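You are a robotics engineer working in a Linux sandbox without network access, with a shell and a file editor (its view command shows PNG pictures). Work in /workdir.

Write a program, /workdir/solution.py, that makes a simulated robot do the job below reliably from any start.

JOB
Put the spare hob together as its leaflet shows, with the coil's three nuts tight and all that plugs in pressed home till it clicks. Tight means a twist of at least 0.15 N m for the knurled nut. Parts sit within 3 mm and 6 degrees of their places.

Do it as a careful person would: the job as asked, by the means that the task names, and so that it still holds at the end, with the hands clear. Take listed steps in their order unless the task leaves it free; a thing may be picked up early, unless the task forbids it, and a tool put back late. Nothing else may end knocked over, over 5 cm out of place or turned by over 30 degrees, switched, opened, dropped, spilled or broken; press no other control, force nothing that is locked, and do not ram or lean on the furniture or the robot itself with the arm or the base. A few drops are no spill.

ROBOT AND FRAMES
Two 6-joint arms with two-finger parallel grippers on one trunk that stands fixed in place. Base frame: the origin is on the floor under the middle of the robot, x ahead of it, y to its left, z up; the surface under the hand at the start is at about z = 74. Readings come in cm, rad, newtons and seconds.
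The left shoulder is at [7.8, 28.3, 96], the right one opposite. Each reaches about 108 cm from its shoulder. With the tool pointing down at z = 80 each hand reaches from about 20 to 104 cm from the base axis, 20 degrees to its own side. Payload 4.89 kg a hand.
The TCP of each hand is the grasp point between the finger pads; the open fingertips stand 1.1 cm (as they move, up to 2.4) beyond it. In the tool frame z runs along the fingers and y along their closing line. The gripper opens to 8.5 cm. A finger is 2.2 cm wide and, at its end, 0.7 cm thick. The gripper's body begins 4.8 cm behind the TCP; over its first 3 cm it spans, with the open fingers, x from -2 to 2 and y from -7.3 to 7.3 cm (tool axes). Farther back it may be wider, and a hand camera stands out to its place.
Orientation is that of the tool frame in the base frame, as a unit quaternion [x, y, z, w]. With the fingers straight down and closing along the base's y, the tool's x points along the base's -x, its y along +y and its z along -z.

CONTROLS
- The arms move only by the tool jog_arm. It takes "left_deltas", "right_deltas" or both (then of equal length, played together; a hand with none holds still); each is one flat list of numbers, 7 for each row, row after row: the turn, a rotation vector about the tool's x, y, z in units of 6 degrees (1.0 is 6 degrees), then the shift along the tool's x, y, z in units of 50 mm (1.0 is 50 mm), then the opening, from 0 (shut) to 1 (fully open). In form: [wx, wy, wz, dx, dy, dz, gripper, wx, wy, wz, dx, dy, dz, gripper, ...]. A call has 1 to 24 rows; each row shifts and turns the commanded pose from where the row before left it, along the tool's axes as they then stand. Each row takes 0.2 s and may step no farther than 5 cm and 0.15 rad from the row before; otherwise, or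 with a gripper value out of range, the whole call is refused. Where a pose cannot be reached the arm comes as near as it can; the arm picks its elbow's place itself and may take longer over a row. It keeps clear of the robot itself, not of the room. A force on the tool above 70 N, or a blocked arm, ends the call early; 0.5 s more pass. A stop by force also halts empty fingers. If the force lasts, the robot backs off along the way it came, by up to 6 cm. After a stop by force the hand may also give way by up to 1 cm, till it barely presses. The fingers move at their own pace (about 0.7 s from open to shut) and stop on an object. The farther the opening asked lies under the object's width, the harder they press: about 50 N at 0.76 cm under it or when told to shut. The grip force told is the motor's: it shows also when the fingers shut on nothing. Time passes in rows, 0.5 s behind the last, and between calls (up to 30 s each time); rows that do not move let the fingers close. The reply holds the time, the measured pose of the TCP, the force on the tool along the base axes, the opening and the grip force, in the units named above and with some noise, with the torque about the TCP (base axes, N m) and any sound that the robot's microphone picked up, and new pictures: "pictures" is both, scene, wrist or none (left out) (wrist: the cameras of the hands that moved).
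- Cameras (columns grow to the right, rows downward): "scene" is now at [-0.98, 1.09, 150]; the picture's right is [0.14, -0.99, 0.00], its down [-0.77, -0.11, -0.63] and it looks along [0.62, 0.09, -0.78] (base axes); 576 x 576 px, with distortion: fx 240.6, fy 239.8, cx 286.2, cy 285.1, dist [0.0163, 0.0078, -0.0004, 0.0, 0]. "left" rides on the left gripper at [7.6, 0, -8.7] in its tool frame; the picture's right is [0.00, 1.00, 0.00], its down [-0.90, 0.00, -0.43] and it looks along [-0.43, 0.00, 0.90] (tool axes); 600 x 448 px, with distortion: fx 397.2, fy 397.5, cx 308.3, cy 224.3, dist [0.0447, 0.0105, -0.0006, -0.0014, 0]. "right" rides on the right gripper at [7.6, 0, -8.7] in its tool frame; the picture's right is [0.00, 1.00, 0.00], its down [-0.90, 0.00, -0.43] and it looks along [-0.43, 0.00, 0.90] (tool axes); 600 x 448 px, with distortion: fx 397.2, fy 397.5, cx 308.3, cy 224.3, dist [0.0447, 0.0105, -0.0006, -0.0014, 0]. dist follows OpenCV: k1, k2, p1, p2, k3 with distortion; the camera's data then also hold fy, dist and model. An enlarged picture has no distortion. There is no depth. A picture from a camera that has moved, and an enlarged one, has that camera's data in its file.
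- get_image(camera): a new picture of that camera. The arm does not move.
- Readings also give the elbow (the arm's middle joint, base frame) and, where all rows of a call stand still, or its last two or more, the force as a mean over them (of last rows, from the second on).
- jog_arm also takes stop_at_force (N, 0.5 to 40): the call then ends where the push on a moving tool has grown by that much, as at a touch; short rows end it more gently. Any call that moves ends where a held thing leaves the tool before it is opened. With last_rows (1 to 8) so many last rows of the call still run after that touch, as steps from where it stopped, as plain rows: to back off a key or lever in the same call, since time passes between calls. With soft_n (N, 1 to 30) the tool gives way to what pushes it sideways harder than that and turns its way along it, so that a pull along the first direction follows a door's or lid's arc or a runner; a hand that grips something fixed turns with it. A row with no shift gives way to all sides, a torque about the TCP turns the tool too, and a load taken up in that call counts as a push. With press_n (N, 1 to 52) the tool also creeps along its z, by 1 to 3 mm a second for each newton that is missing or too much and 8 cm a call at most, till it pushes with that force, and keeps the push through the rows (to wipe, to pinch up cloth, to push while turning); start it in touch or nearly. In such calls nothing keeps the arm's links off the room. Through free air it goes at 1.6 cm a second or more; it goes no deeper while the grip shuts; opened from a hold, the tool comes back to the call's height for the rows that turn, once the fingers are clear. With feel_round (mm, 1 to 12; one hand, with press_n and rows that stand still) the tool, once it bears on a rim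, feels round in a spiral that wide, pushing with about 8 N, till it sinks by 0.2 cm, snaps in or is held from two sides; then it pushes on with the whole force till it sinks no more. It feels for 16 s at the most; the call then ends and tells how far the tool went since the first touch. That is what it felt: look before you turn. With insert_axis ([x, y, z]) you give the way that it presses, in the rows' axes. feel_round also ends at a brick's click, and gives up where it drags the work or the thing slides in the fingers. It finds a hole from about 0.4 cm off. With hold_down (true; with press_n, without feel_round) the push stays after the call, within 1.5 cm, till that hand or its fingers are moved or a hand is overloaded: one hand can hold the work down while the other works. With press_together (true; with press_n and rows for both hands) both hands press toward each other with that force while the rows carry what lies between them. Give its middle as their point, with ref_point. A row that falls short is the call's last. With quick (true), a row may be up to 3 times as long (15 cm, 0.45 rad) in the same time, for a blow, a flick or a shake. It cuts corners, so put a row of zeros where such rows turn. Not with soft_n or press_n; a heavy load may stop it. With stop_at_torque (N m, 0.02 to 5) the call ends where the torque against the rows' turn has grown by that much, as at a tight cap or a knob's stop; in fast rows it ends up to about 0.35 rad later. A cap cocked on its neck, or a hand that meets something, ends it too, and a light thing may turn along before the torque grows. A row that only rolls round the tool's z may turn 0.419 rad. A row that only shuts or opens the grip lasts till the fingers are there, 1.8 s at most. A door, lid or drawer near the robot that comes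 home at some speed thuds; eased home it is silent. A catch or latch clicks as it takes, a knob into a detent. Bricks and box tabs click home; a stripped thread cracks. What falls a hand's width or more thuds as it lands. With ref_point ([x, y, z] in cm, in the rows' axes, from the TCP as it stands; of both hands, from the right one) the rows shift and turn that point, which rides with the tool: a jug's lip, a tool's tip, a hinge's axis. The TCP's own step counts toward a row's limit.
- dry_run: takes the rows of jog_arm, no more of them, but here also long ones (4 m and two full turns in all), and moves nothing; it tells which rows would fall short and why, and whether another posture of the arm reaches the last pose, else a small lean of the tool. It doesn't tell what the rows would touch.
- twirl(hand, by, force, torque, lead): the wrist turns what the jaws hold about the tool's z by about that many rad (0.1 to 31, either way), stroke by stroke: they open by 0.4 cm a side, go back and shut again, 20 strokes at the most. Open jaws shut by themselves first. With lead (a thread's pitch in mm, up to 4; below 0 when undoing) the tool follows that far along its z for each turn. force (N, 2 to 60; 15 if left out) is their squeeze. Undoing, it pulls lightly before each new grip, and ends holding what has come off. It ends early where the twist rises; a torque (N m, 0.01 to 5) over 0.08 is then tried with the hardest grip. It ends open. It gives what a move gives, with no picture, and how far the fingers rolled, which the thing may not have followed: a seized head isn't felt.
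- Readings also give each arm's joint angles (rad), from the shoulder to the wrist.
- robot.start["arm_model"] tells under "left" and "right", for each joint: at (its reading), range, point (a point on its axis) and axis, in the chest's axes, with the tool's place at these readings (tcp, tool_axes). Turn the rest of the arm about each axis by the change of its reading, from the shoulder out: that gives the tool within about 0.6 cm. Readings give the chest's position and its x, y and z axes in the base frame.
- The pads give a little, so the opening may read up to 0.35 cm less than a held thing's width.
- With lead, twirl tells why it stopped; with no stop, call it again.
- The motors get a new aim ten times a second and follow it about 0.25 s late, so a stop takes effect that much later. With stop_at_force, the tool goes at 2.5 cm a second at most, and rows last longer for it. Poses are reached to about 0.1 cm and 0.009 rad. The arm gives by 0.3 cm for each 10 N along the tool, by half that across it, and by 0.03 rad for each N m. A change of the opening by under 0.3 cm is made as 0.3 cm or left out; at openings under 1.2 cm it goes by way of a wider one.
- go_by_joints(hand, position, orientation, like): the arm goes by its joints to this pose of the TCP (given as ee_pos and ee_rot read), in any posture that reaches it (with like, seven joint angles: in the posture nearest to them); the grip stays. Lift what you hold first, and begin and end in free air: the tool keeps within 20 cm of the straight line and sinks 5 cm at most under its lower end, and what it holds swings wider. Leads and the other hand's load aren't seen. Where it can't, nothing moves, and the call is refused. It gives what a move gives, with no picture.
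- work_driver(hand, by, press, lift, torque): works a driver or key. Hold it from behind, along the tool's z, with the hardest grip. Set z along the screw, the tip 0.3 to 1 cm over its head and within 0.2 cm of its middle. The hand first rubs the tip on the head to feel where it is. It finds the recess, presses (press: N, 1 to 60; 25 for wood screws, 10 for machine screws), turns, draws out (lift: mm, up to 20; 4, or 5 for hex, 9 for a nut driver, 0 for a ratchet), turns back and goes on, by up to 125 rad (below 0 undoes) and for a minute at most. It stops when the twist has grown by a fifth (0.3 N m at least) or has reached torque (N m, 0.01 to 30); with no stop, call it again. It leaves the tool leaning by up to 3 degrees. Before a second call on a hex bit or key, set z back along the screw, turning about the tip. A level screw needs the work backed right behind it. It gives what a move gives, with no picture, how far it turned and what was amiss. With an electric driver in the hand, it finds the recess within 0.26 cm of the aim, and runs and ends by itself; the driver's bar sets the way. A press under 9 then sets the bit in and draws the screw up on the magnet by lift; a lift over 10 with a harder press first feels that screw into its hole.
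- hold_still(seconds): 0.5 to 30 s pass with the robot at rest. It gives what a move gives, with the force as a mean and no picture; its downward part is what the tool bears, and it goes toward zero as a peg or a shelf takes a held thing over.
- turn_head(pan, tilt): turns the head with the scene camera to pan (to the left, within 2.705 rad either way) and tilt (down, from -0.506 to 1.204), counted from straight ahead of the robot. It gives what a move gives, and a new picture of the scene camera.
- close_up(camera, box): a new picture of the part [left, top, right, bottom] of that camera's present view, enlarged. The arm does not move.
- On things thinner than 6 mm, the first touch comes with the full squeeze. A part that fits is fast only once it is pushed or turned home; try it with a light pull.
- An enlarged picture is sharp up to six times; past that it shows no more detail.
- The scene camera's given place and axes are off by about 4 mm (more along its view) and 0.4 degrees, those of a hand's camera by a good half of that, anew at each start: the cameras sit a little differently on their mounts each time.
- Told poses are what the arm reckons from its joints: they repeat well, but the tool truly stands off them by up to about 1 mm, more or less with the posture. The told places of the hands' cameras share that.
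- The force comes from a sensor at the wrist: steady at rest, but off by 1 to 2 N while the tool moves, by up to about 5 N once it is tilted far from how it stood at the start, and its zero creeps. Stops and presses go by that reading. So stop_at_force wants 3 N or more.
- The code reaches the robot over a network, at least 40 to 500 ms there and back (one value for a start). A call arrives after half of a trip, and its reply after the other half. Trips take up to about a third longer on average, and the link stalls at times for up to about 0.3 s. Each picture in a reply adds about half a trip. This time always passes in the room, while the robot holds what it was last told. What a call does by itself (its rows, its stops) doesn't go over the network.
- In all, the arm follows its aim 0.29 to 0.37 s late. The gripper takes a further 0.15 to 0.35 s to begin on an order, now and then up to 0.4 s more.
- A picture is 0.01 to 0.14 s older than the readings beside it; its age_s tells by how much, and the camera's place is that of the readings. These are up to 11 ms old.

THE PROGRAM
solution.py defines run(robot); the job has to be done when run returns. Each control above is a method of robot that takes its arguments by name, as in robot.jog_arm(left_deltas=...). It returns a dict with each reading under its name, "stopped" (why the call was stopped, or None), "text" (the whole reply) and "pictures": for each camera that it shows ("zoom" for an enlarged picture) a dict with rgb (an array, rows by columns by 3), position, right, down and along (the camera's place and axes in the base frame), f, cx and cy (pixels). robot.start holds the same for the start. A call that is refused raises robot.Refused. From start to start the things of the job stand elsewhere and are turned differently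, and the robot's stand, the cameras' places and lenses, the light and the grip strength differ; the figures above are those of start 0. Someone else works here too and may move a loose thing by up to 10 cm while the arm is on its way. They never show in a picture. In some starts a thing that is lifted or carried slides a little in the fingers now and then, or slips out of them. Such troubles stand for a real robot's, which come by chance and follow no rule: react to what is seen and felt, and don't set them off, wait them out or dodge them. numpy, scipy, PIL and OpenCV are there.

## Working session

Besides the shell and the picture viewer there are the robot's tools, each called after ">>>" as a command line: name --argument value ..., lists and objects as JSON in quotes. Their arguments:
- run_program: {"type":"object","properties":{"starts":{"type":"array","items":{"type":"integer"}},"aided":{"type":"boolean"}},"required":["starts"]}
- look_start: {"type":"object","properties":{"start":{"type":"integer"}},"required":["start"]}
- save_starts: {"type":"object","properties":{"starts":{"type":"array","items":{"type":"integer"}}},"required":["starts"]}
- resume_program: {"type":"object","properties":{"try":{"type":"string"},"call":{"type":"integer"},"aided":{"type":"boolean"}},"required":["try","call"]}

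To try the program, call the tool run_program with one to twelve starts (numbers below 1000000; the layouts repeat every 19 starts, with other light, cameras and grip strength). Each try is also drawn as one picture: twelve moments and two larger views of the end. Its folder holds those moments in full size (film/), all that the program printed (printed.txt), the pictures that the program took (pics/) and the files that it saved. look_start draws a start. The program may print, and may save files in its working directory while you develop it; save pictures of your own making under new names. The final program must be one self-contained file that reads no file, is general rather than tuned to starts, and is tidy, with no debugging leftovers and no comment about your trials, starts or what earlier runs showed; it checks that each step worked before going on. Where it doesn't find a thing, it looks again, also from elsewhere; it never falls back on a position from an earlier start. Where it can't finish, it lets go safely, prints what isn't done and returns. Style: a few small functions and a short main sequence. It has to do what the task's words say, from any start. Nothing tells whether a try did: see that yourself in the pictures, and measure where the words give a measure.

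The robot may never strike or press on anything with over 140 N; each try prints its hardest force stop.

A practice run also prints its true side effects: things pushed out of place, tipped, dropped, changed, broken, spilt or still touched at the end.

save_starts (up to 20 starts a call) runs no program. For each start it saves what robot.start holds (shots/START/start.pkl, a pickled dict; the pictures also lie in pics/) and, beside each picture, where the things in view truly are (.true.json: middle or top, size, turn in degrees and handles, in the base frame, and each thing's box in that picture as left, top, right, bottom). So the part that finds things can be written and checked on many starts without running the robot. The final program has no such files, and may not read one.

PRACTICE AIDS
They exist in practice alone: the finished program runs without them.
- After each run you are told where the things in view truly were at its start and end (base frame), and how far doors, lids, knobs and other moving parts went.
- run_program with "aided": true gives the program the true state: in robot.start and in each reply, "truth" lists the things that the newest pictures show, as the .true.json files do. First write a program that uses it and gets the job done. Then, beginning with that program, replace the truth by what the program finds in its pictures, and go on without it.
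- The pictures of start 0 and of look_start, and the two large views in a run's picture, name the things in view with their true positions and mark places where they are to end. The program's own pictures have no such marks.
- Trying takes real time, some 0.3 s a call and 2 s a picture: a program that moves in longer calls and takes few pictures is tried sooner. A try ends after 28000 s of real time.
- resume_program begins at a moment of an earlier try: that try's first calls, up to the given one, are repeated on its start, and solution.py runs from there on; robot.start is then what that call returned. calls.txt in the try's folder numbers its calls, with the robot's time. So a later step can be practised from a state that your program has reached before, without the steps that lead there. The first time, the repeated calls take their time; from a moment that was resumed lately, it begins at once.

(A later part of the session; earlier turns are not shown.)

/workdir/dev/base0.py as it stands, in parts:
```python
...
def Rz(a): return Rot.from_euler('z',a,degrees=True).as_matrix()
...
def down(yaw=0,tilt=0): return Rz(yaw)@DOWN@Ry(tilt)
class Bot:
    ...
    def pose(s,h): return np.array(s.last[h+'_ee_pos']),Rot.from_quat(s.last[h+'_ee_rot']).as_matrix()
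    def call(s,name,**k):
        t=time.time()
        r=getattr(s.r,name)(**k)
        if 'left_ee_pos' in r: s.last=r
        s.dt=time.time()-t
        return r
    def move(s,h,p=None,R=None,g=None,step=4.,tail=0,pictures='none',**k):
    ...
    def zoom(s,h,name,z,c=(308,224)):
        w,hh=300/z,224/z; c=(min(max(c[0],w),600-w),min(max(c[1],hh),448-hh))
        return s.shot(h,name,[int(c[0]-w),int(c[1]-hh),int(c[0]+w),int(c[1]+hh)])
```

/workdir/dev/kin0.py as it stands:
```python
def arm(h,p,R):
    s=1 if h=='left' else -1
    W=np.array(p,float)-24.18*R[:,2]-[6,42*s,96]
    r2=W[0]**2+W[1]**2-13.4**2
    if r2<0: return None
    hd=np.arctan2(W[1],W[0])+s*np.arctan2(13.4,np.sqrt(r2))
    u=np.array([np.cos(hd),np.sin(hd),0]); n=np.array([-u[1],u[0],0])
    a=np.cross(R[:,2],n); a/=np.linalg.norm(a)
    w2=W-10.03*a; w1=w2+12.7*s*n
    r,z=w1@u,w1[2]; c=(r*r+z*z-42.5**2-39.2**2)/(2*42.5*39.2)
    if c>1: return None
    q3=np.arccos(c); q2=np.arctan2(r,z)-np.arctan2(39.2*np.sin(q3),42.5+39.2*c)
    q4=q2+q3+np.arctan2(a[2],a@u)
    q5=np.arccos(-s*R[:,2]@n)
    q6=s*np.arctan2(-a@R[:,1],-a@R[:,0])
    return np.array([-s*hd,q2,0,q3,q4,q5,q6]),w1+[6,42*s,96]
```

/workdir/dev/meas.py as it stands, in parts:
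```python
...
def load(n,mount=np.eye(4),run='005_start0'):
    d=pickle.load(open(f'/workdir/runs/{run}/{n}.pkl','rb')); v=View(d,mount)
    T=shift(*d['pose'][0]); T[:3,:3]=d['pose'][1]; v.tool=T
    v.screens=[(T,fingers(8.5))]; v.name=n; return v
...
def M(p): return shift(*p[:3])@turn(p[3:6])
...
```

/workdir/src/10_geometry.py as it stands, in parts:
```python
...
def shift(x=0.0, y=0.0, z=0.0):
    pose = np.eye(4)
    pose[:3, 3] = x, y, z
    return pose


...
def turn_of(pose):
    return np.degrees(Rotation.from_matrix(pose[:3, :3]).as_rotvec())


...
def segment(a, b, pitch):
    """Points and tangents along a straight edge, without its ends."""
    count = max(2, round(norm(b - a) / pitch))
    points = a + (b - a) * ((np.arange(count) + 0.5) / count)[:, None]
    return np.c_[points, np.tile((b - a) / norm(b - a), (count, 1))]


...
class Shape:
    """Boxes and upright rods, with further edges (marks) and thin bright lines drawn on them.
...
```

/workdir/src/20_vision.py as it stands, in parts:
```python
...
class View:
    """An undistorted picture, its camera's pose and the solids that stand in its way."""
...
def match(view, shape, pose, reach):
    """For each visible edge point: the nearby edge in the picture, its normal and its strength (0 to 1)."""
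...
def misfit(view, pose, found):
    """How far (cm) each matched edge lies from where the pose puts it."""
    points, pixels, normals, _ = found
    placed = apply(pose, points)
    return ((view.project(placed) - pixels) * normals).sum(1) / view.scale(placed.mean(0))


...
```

View /workdir/tmp/a.png

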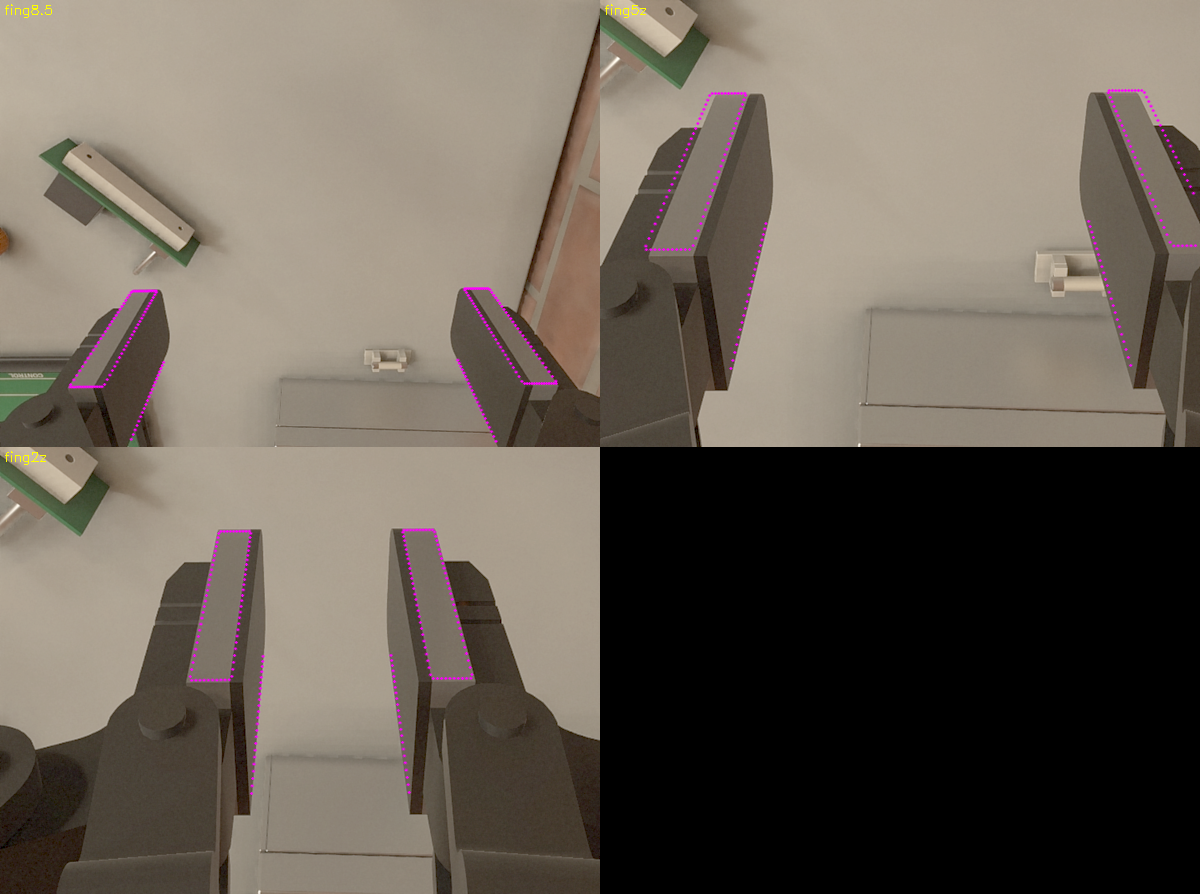

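```bash
cd /workdir; cat > tmp/d6.py <<'E'
exec(open('dev/meas.py').read())
ML,MR,TB=pickle.load(open('tmp/mounts.pkl','rb'))
def tip(g): return 1.1+np.sqrt(5.75**2-(g/2-.567)**2)-4.4
A=np.array
def fm(g,hw=1.07,t1=.13,t2=.62,z1=.43,z0=3.71,t0=0,fine=True,a=0,b=0):
    T=tip(g)+a*(g/8.5)+b*(g/8.5)**2; m=[]
    for s in(-1,1):
        P=lambda x,t,z:A([x,s*(g/2+t),T-z])
        m+=[segment(P(hw,t2,z1+.1),P(hw,t2,z1+.7),.06),segment(P(hw,.1,z1),P(hw,.55,z1),.05),segment(P(-hw,t0,.8),P(-hw,t0,3.4),.12)]
        if fine: m+=[segment(P(hw,t,z1+.8),P(hw,t,3.5),.12) for t in(t1,t2)]+[segment(P(hw,.2,z0),P(hw,.55,z0),.05)]
    return Shape(marks=m)
G=[8.53,5.05,2.05]
vs=[load(n,ML,'006_start0') for n in['fing8.5','fing5z','fing2z']]
for v in vs: v.screens=[]
T0=vs[0].tool@shift(0,0,-.18)
names=['hw','t1','t2','z1','z0','t0','a','b']; p=np.r_[np.zeros(6),1.07,.13,.62,.43,3.71,0,0,0]; p0=p.copy()
for reach in(.08,.06,.05,.04):
    ms=[]
    for v,g in zip(vs,G):
        sh=fm(g,**dict(zip(names,p[6:]))); m=match(v,sh,T0@M(p),reach); ms.append((cKDTree(sh.edges[:,:3]).query(m[0])[1],m))
    def res(q):
        return np.concatenate([misfit(v,T0@M(q),(fm(g,**dict(zip(names,q[6:]))).edges[i,:3],)+m[1:])*m[3] for v,g,(i,m) in zip(vs,G,ms)]+[(q-p0)*np.r_[.1,.1,.1,.01,.01,.01,[.1]*8]])
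    def jac(z): return np.array([(res(z+.001*e)-res(z-.001*e))/.002 for e in np.eye(len(z))]).T
    r=least_squares(res,p,jac,loss='cauchy',f_scale=.01,max_nfev=10); p=r.x
    print(p[:6],dict(zip(names,p[6:].round(3).tolist())),np.median(abs(r.fun)))
print('true cam in tool',(inv(T0@M(p))@vs[0].pose)[:3,3])
kw=dict(zip(names,p[6:]))
for s in range(19):
    d=pickle.load(open(f'shots/{s}/start.pkl','rb'))
    for h in('left','right'):
        pic=dict(d['pictures'][h]); K=A([[pic['f'],0,pic['cx']],[0,pic['fy'],pic['cy']],[0,0,1]]); K2=K.copy(); K2[1,1]=pic['f']
        pic['rgb']=cv2.undistort(pic['rgb'],K,pic['dist'],None,K2); v=View(pic)
        T=shift(*d[h+'_ee_pos']); T[:3,:3]=Rotation.from_quat(d[h+'_ee_rot']).as_matrix(); g=d[h+'_finger_gap']
        T1,s1=fit([v],fm(g,**kw,fine=False),T,A([.3,.3,.3,.2,.2,.2]),(.5,.3,.2,.1))
        T2,s2=fit([v],fm(g,**kw),T1,A([.3,.3,.3,1,1,1]),(.08,.06,.05,.04))
        if s<7 or s2<.75: print(s,h,'told',(inv(T)@v.told)[:3,3],'true',(inv(T2)@v.told)[:3,3],turn_of(inv(T)@T2),round(s1,2),round(s2,2))
        if s==0: print('   board-based',(inv(T)@v.told@(ML if h=='left' else MR))[:3,3], turn_of(inv(T)@v.told@inv(ML if h=='left' else MR)@inv(v.told)@T))
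E
python3 tmp/d6.py
```

```text
[-0.099 -0.007  0.034 -0.06  -0.008  0.097] {'hw': 1.092, 't1': 0.145, 't2': 0.649, 'z1': 0.361, 'z0': 3.742, 't0': -0.01, 'a': 0.012, 'b': 0.003} 0.002483780583777578
[-0.106 -0.006  0.055 -0.088 -0.249  0.141] {'hw': 1.092, 't1': 0.146, 't2': 0.652, 'z1': 0.36, 'z0': 3.765, 't0': -0.009, 'a': 0.011, 'b': -0.008} 0.001908853052178605
[-0.106 -0.006  0.058 -0.086 -0.264  0.141] {'hw': 1.092, 't1': 0.147, 't2': 0.652, 'z1': 0.36, 'z0': 3.768, 't0': -0.009, 'a': 0.014, 'b': -0.011} 0.0018938242893278183
[-0.106 -0.006  0.055 -0.087 -0.264  0.138] {'hw': 1.092, 't1': 0.146, 't2': 0.652, 'z1': 0.36, 'z0': 3.768, 't0': -0.009, 'a': 0.021, 'b': -0.016} 0.0019244381621919945
true cam in tool [ 7.497 -0.168 -8.535]
0 left told [ 7.502 -0.01  -8.865] true [ 7.532 -0.191 -8.503] [ 0.207  0.239 -0.038] 0.9 0.96
   board-based [ 7.451 -0.158 -8.635] [ 0.172  0.162 -0.266]
0 right told [ 7.603 -0.1   -8.685] true [ 7.781  0.018 -9.052] [ 0.038 -0.048  0.013] 0.53 0.44
   board-based [ 7.391  0.143 -8.443] [ 0.106 -0.068 -0.017]
1 left told [ 7.57  0.1  -8.9 ] true [ 7.539  0.093 -8.943] [-0.015 -0.007  0.375] 0.86 0.92
1 right told [ 7.43 -0.06 -8.72] true [ 7.378 -0.013 -8.556] [-0.066  0.179  0.218] 0.94 0.97
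2 left told [ 7.53 -0.11 -8.9 ] true [ 7.378 -0.219 -8.736] [ 0.201 -0.033  0.069] 0.87 0.94
2 right told [ 7.7  -0.01 -8.68] true [ 7.811 -0.037 -9.15 ] [0.022 0.105 0.073] 0.54 0.42
3 left told [ 7.51  0.07 -8.84] true [ 7.404  0.23  -8.883] [-0.008  0.085  0.014] 0.96 0.99
3 right told [ 7.51 -0.1  -8.69] true [ 7.468 -0.093 -8.677] [ 0.035 -0.145  0.142] 0.86 0.91
4 left told [ 7.61   0.087 -8.89 ] true [ 7.498 -0.103 -8.819] [-0.123  0.329  0.264] 0.95 0.99
4 right told [ 7.47  -0.025 -8.7  ] true [ 7.654 -0.064 -8.692] [-0.138  0.09  -0.094] 0.95 0.98
5 left told [ 7.61 -0.03 -8.87] true [ 7.639 -0.227 -8.676] [0.116 0.073 0.04 ] 0.88 0.84
5 right told [ 7.57  0.13 -8.66] true [ 7.676 -0.01  -9.059] [ 0.029  0.139 -0.162] 0.74 0.79
6 left told [ 7.58 -0.09 -8.88] true [ 7.942  0.063 -9.101] [-0.003  0.142  0.165] 0.91 0.95
6 right told [ 7.69  0.05 -8.68] true [ 7.79   0.056 -9.099] [ 0.192 -0.049  0.255] 0.61 0.46
9 right told [ 7.54 -0.11 -8.66] true [ 7.88   0.018 -9.032] [-0.157  0.043  0.04 ] 0.63 0.48
10 left told [ 7.53  0.08 -8.87] true [ 7.531  0.242 -8.928] [-0.149  0.01  -0.143] 0.54 0.53
11 left told [ 7.64 -0.06 -8.9 ] true [ 7.814 -0.147 -9.09 ] [ 0.014 -0.086  0.166] 0.62 0.47
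12 left told [ 7.613  0.067 -8.875] true [ 7.761 -0.05  -8.884] [ 0.246 -0.015  0.014] 0.6 0.46
17 left told [ 7.62  0.1  -8.9 ] true [ 7.684  0.075 -8.885] [-0.006 -0.061  0.175] 0.64 0.47
18 right told [ 7.49  -0.083 -8.68 ] true [ 7.682  0.115 -8.983] [ 0.301  0.298 -0.007] 0.63 0.7
```

```bash
cd /workdir
cat dev/base0.py dev/kin0.py > solution.py; cat >> solution.py <<'E'
def run(robot):
    b=Bot(robot)
    b.move('right',[50,-20,105],Rz(90)@down(0,-62))
    b.move('left',[50,20,100],down(90),g=3,tail=3)
    b.zoom('right','hand0',1.3,(300,250)); print(robot.close_up(camera='right',box=[0,0,100,100]).keys())
    b.move('left',[50,20,100],down(0),g=3,tail=3)
    b.zoom('right','hand1',1.3,(300,250))
    b.move('right',[45,-35,105],down())
    b.move('left',[80,14,86],down(0),g=3)
    for ax,n in((1,16),(0,14),(2,20)):
        p00,R00=b.pose('left')
        for i in range(n):
            d=[0]*6+[b.g['left']]; d[3+ax]=.025/5 if ax<2 else .05/5
            r=b.call('jog_arm',left_deltas=d,pictures='none'); p,R=b.pose('left'); print(ax,i,(p-p00).round(2),np.degrees(Rot.from_matrix(R@R00.T).as_rotvec()).round(2),r['left_joint angles'])
E
```

```text
(no output)
```

>>> run_program --starts '[0,1]' --aided true

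```text
start 0: the program ran to its end; ended at 68 s after 58 calls; force stops 0; side effects: none; picture: runs/007_start0/film.png
truly, at the start (base frame, cm): fan middle [67.8, -12.7, 74.7], turned 96.0 degrees; heat sink middle [92.6, -28.7, 75.2], turned -175.0 degrees; copper choke middle [47.6, 14.1, 74.7], turned -77.0 degrees; copper coil middle [82.4, -9.9, 74.9], turned -99.0 degrees; white spacer middle [50.2, -20.1, 75.4], turned -115.0 degrees; white spacer middle [84.5, -32.2, 75.4], turned -63.0 degrees; white spacer middle [82.5, -25.7, 75.4], turned 78.0 degrees; glass-topped cover middle [75.9, 46.7, 77.7], turned 87.0 degrees; black capacitor middle [87.8, 19.0, 74.8], turned 105.0 degrees; black capacitor middle [69.9, -23.6, 74.8], turned 40.0 degrees; blue relay middle [48.4, -26.1, 74.9], turned -9.0 degrees; yellow filter middle [49.8, -30.4, 74.6], turned 62.0 degrees; fuse middle [60.8, 47.8, 75.2], turned -90.0 degrees; control board middle [45.6, 25.2, 75.2], turned 45.0 degrees; knurled nut middle [59.7, -5.0, 74.7], turned -84.0 degrees; knurled nut middle [45.5, -8.3, 74.7], turned -143.0 degrees
truly, at the end (base frame, cm): fan middle [67.8, -12.7, 74.7], turned 96.0 degrees; heat sink middle [92.6, -28.7, 75.2], turned -175.0 degrees; copper choke middle [47.6, 14.1, 74.7], turned -77.0 degrees; copper coil middle [82.4, -9.9, 74.9], turned -99.0 degrees; white spacer middle [50.2, -20.1, 75.4], turned -115.0 degrees; white spacer middle [84.5, -32.2, 75.4], turned -63.0 degrees; white spacer middle [82.5, -25.7, 75.4], turned 78.0 degrees; glass-topped cover middle [75.9, 46.7, 77.7], turned 87.0 degrees; black capacitor middle [87.8, 19.0, 74.8], turned 105.0 degrees; black capacitor middle [69.9, -23.6, 74.8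], turned 40.0 degrees; blue relay middle [48.4, -26.1, 74.9], turned -9.0 degrees; yellow filter middle [49.8, -30.4, 74.6], turned 62.0 degrees; fuse middle [60.8, 47.8, 75.2], turned -90.0 degrees; control board middle [45.6, 25.2, 75.2], turned 45.0 degrees; knurled nut middle [59.7, -5.0, 74.7], turned -84.0 degrees; knurled nut middle [45.5, -8.3, 74.7], turned -143.0 degrees
.188]
0 4 [-0.11 -0.03 -0.01] [0. 0. 0.] [0.188, 0.831, 0.0, 1.119, 1.948, 1.571, 0.188]
0 5 [-0.11 -0.02 -0.01] [0. 0. 0.] [0.188, 0.831, 0.0, 1.119, 1.948, 1.571, 0.188]
0 6 [-0.24  0.09 -0.01] [0. 0. 0.] [0.188, 0.827, 0.0, 1.126, 1.951, 1.571, 0.188]
0 7 [-0.24  0.08  0.  ] [0. 0. 0.] [0.188, 0.827, 0.0, 1.126, 1.951, 1.571, 0.188]
0 8 [-0.24  0.08  0.  ] [0. 0. 0.] [0.188, 0.827, 0.0, 1.126, 1.951, 1.571, 0.188]
0 9 [-0.23  0.08  0.  ] [0. 0. 0.] [0.188, 0.827, 0.0, 1.126, 1.951, 1.571, 0.188]
0 10 [-0.24  0.08  0.  ] [0. 0. 0.] [0.188, 0.827, 0.0, 1.126, 1.951, 1.571, 0.188]
0 11 [-0.33  0.06  0.  ] [0. 0. 0.] [0.188, 0.824, 0.0, 1.129, 1.953, 1.571, 0.188]
0 12 [-0.33  0.07  0.  ] [0. 0. 0.] [0.188, 0.824, 0.0, 1.129, 1.953, 1.571, 0.188]
0 13 [-0.33  0.07  0.  ] [0. 0. 0.] [0.188, 0.824, 0.0, 1.129, 1.953, 1.571, 0.188]
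2 0 [ 0.   -0.01  0.  ] [0. 0. 0.] [0.188, 0.824, 0.0, 1.129, 1.953, 1.571, 0.188]
2 1 [ 0.01 -0.01 -0.1 ] [0. 0. 0.] [0.188, 0.826, 0.0, 1.129, 1.955, 1.571, 0.188]
2 2 [ 0.   -0.02 -0.1 ] [0. 0. 0.] [0.188, 0.826, 0.0, 1.129, 1.955, 1.571, 0.188]
2 3 [ 0.01  0.   -0.19] [0. 0. 0.] [0.188, 0.826, 0.0, 1.131, 1.957, 1.571, 0.188]
2 4 [ 0.   -0.01 -0.19] [0. 0. 0.] [0.188, 0.826, 0.0, 1.131, 1.957, 1.571, 0.188]
2 5 [ 0.01 -0.01 -0.32] [0. 0. 0.] [0.188, 0.827, 0.0, 1.133, 1.958, 1.571, 0.188]
2 6 [ 0.   -0.01 -0.32] [0. 0. 0.] [0.188, 0.827, 0.0, 1.133, 1.958, 1.571, 0.188]
2 7 [ 0.   -0.01 -0.4 ] [0. 0. 0.] [0.188, 0.829, 0.0, 1.133, 1.96, 1.571, 0.188]
2 8 [ 0.   0.  -0.4] [0. 0. 0.] [0.188, 0.829, 0.0, 1.133, 1.96, 1.571, 0.188]
2 9 [ 0.01  0.   -0.48] [0. 0. 0.] [0.188, 0.829, 0.0, 1.134, 1.962, 1.571, 0.188]
2 10 [ 0.    0.   -0.48] [0. 0. 0.] [0.188, 0.829, 0.0, 1.134, 1.962, 1.571, 0.188]
2 11 [ 0.   0.  -0.6] [0. 0. 0.] [0.188, 0.831, 0.0, 1.134, 1.965, 1.571, 0.188]
2 12 [-0.01  0.   -0.6 ] [0. 0. 0.] [0.188, 0.831, 0.0, 1.134, 1.963, 1.571, 0.188]
2 13 [ 0.02 -0.01 -0.7 ] [0. 0. 0.] [0.188, 0.831, 0.0, 1.136, 1.967, 1.571, 0.188]
2 14 [ 0.01 -0.01 -0.69] [0. 0. 0.] [0.188, 0.831, 0.0, 1.136, 1.967, 1.571, 0.188]
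2 15 [ 0.01 -0.01 -0.8 ] [0. 0. 0.] [0.188, 0.833, 0.0, 1.136, 1.969, 1.571, 0.188]
2 16 [ 0.01 -0.01 -0.8 ] [0. 0. 0.] [0.188, 0.833, 0.0, 1.136, 1.969, 1.571, 0.188]
2 17 [ 0.02  0.   -0.89] [0. 0. 0.] [0.188, 0.833, 0.0, 1.138, 1.97, 1.571, 0.188]
2 18 [ 0.02  0.   -0.88] [0. 0. 0.] [0.188, 0.833, 0.0, 1.138, 1.97, 1.571, 0.188]
2 19 [ 0.    0.   -0.98] [0. 0. 0.] [0.188, 0.834, 0.0, 1.138, 1.972, 1.571, 0.188]

start 1: the program ran to its end; ended at 76 s after 58 calls; force stops 0; side effects: none; picture: runs/007_start1/film.png
truly, at the start (base frame, cm): fan middle [87.2, -20.9, 74.7], turned 0.0 degrees; heat sink middle [77.4, -15.5, 75.2], turned 72.0 degrees; copper choke middle [67.3, 15.2, 74.7], turned -35.0 degrees; copper coil middle [99.5, -8.6, 74.9], turned -92.0 degrees; white spacer middle [60.6, -2.5, 75.4], turned -32.0 degrees; white spacer middle [77.0, -6.7, 75.4], turned 137.0 degrees; white spacer middle [81.9, -8.5, 75.4], turned -12.0 degrees; glass-topped cover middle [94.5, 38.3, 77.7], turned 2.0 degrees; black capacitor middle [68.9, -32.3, 74.8], turned -123.0 degrees; black capacitor middle [86.4, -10.2, 74.8], turned 162.0 degrees; blue relay middle [68.1, -22.0, 74.9], turned -160.0 degrees; yellow filter middle [81.1, -25.3, 74.6], turned 168.0 degrees; fuse middle [75.8, 47.8, 75.2], turned -90.0 degrees; control board middle [68.3, 3.7, 75.2], turned -88.0 degrees; knurled nut middle [74.7, -25.5, 74.7], turned -105.0 degrees; knurled nut middle [65.6, -14.6, 74.7], turned -96.0 degrees
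truly, at the end (base frame, cm): fan middle [87.2, -20.9, 74.7], turned 0.0 degrees; heat sink middle [77.4, -15.5, 75.2], turned 72.0 degrees; copper choke middle [67.3, 15.2, 74.7], turned -35.0 degrees; copper coil middle [99.5, -8.6, 74.9], turned -92.0 degrees; white spacer middle [60.6, -2.5, 75.4], turned -32.0 degrees; white spacer middle [77.0, -6.7, 75.4], turned 137.0 degrees; white spacer middle [81.9, -8.5, 75.4], turned -12.0 degrees; glass-topped cover middle [94.5, 38.3, 77.7], turned 2.0 degrees; black capacitor middle [68.9, -32.3, 74.8], turned -123.0 degrees; black capacitor middle [86.4, -10.2, 74.8], turned 162.0 degrees; blue relay middle [68.1, -22.0, 74.9], turned -160.0 degrees; yellow filter middle [81.1, -25.3, 74.6], turned 168.0 degrees; fuse middle [75.8, 47.8, 75.2], turned -90.0 degrees; control board middle [68.3, 3.7, 75.2], turned -88.0 degrees; knurled nut middle [74.7, -25.5, 74.7], turned -105.0 degrees; knurled nut middle [65.6, -14.6, 74.7], turned -96.0 degrees
7, 0.0, 1.124, 1.953, 1.571, 0.183]
0 6 [-0.11 -0.02  0.01] [ 0.    0.   -0.11] [0.188, 0.827, 0.0, 1.124, 1.953, 1.571, 0.183]
0 7 [-0.11 -0.02  0.01] [ 0.    0.   -0.11] [0.188, 0.827, 0.0, 1.124, 1.953, 1.571, 0.183]
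0 8 [-0.11 -0.02  0.01] [ 0.    0.   -0.11] [0.188, 0.827, 0.0, 1.124, 1.953, 1.571, 0.183]
0 9 [-0.11 -0.02  0.01] [ 0.    0.   -0.11] [0.188, 0.827, 0.0, 1.124, 1.953, 1.571, 0.183]
0 10 [-0.23 -0.02  0.02] [-0.   -0.11 -0.11] [0.188, 0.826, 0.0, 1.129, 1.955, 1.571, 0.183]
0 11 [-0.23 -0.02  0.02] [ 0.    0.   -0.11] [0.188, 0.826, 0.0, 1.129, 1.955, 1.571, 0.183]
0 12 [-0.23 -0.02  0.02] [ 0.    0.   -0.11] [0.188, 0.826, 0.0, 1.129, 1.955, 1.571, 0.183]
0 13 [-0.23 -0.02  0.02] [ 0.    0.   -0.11] [0.188, 0.826, 0.0, 1.129, 1.955, 1.571, 0.183]
2 0 [0. 0. 0.] [0. 0. 0.] [0.188, 0.826, 0.0, 1.129, 1.955, 1.571, 0.183]
2 1 [ 0.   -0.01 -0.12] [0. 0. 0.] [0.188, 0.827, 0.0, 1.129, 1.957, 1.571, 0.183]
2 2 [ 0.   -0.01 -0.11] [0. 0. 0.] [0.188, 0.827, 0.0, 1.129, 1.957, 1.571, 0.183]
2 3 [ 0.03 -0.02 -0.19] [-0.   -0.11  0.  ] [0.188, 0.827, 0.0, 1.131, 1.958, 1.571, 0.183]
2 4 [ 0.03 -0.02 -0.19] [0. 0. 0.] [0.188, 0.827, 0.0, 1.131, 1.958, 1.571, 0.183]
2 5 [ 0.   0.  -0.3] [0. 0. 0.] [0.188, 0.829, 0.0, 1.131, 1.96, 1.571, 0.183]
2 6 [ 0.   0.  -0.3] [0. 0. 0.] [0.188, 0.829, 0.0, 1.131, 1.96, 1.571, 0.183]
2 7 [ 0.02  0.01 -0.42] [-0.   -0.11  0.  ] [0.188, 0.829, 0.0, 1.133, 1.963, 1.571, 0.183]
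2 8 [ 0.02  0.01 -0.42] [0. 0. 0.] [0.188, 0.829, 0.0, 1.133, 1.962, 1.571, 0.183]
2 9 [ 0.02  0.   -0.5 ] [-0.   -0.11  0.  ] [0.188, 0.831, 0.0, 1.133, 1.965, 1.571, 0.183]
2 10 [ 0.02  0.   -0.5 ] [-0.   -0.11  0.  ] [0.188, 0.831, 0.0, 1.133, 1.965, 1.571, 0.183]
2 11 [ 0.01  0.   -0.61] [0. 0. 0.] [0.188, 0.831, 0.0, 1.134, 1.967, 1.571, 0.183]
2 12 [ 0.01  0.   -0.6 ] [-0.   -0.11  0.  ] [0.188, 0.831, 0.0, 1.134, 1.967, 1.571, 0.183]
2 13 [ 0.02  0.   -0.72] [0. 0. 0.] [0.188, 0.833, 0.0, 1.134, 1.969, 1.571, 0.183]
2 14 [ 0.02  0.   -0.71] [-0.   -0.11  0.  ] [0.188, 0.833, 0.0, 1.134, 1.969, 1.571, 0.183]
2 15 [ 0.01  0.01 -0.82] [0. 0. 0.] [0.188, 0.834, 0.0, 1.136, 1.97, 1.571, 0.183]
2 16 [ 0.02 -0.02 -0.91] [0. 0. 0.] [0.188, 0.834, 0.0, 1.136, 1.972, 1.571, 0.183]
2 17 [ 0.02 -0.03 -0.9 ] [-0.   -0.11  0.  ] [0.188, 0.834, 0.0, 1.136, 1.972, 1.571, 0.183]
2 18 [ 0.02 -0.01 -1.  ] [0. 0. 0.] [0.188, 0.836, 0.0, 1.136, 1.974, 1.571, 0.183]
2 19 [ 0.02 -0.01 -0.99] [-0.   -0.11  0.  ] [0.188, 0.836, 0.0, 1.138, 1.974, 1.571, 0.183]
```

```bash
cd /workdir && ls -la . src dev runs shots/0 tmp
```

```text
.:
total 48
drwxr-xr-x  9 agent agent 4096 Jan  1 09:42 .
drwxr-xr-x 22 root  root  4096 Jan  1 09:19 ..
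drwxr-xr-x  2 agent agent 4096 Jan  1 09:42 dev
drwxr-xr-x  2 agent agent 4096 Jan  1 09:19 pics
drwxr-xr-x  9 agent agent 4096 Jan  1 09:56 runs
drwxr-xr-x 21 agent agent 4096 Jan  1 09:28 shots
-rw-r--r--  1 agent agent 4241 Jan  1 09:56 solution.py
drwxr-xr-x  2 agent agent 4096 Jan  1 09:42 src
drwxr-xr-x  3 agent agent 4096 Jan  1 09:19 start0
drwxr-xr-x  2 agent agent 4096 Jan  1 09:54 tmp

dev:
total 28
drwxr-xr-x 2 agent agent 4096 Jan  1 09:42 .
drwxr-xr-x 9 agent agent 4096 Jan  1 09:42 ..
-rw-r--r-- 1 agent agent 2774 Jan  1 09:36 base0.py
-rw-r--r-- 1 agent agent  700 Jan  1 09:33 cam0.py
-rw-r--r-- 1 agent agent  692 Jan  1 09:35 kin0.py
-rw-r--r-- 1 agent agent 2670 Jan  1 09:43 meas.py
-rw-r--r-- 1 agent agent  697 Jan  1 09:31 mont.py

runs:
total 36
drwxr-xr-x 9 agent agent 4096 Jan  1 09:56 .
drwxr-xr-x 9 agent agent 4096 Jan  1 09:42 ..
drwxr-xr-x 4 agent agent 4096 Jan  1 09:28 002_start0
drwxr-xr-x 4 agent agent 4096 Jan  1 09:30 003_start0
drwxr-xr-x 4 agent agent 4096 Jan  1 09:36 004_start0
drwxr-xr-x 4 agent agent 4096 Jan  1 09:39 005_start0
drwxr-xr-x 4 agent agent 4096 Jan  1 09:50 006_start0
drwxr-xr-x 4 agent agent 4096 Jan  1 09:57 007_start0
drwxr-xr-x 4 agent agent 4096 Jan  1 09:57 007_start1

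shots/0:
total 2564
drwxr-xr-x  3 agent agent    4096 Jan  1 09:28 .
drwxr-xr-x 21 agent agent    4096 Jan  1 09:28 ..
drwxr-xr-x  2 agent agent    4096 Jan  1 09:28 pics
-rw-r--r--  1 agent agent 2613147 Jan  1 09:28 start.pkl

src:
total 24
drwxr-xr-x 2 agent agent 4096 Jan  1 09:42 .
drwxr-xr-x 9 agent agent 4096 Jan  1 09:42 ..
-rw-r--r-- 1 agent agent 5054 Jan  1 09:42 10_geometry.py
-rw-r--r-- 1 agent agent 6240 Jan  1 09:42 20_vision.py

tmp:
total 13720
drwxr-xr-x 2 agent agent    4096 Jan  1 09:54 .
drwxr-xr-x 9 agent agent    4096 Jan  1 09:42 ..
-rw-r--r-- 1 agent agent  948551 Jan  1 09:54 a.png
-rw-r--r-- 1 agent agent 1779976 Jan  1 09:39 b.png
-rw-r--r-- 1 agent agent 1965460 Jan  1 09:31 c.png
-rw-r--r-- 1 agent agent    1884 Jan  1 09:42 cal.py
-rw-r--r-- 1 agent agent    1020 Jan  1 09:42 cal0.pkl
-rw-r--r-- 1 agent agent     605 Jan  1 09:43 cal2.py
-rw-r--r-- 1 agent agent    2531 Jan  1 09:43 d1.py
-rw-r--r-- 1 agent agent    1968 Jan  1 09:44 d2.py
-rw-r--r-- 1 agent agent    1618 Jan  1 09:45 d3.py
-rw-r--r-- 1 agent agent    1831 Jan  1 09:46 d4.py
-rw-r--r-- 1 agent agent    1028 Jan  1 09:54 d5.py
-rw-r--r-- 1 agent agent    2462 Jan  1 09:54 d6.py
-rw-r--r-- 1 agent agent    4132 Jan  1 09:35 k.py
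-rw-r--r-- 1 agent agent     761 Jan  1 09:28 m.py
-rw-r--r-- 1 agent agent     634 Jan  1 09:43 mounts.pkl
-rw-r--r-- 1 agent agent     749 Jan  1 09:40 o.py
-rw-r--r-- 1 agent agent 1978436 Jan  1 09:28 sc0.png
-rw-r--r-- 1 agent agent 1924910 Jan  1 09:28 sc12.png
-rw-r--r-- 1 agent agent 1542718 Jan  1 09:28 sc16.png
-rw-r--r-- 1 agent agent 1880906 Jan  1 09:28 sc4.png
-rw-r--r-- 1 agent agent 1942985 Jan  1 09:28 sc8.png
-rw-r--r-- 1 agent agent     574 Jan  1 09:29 t.py
```

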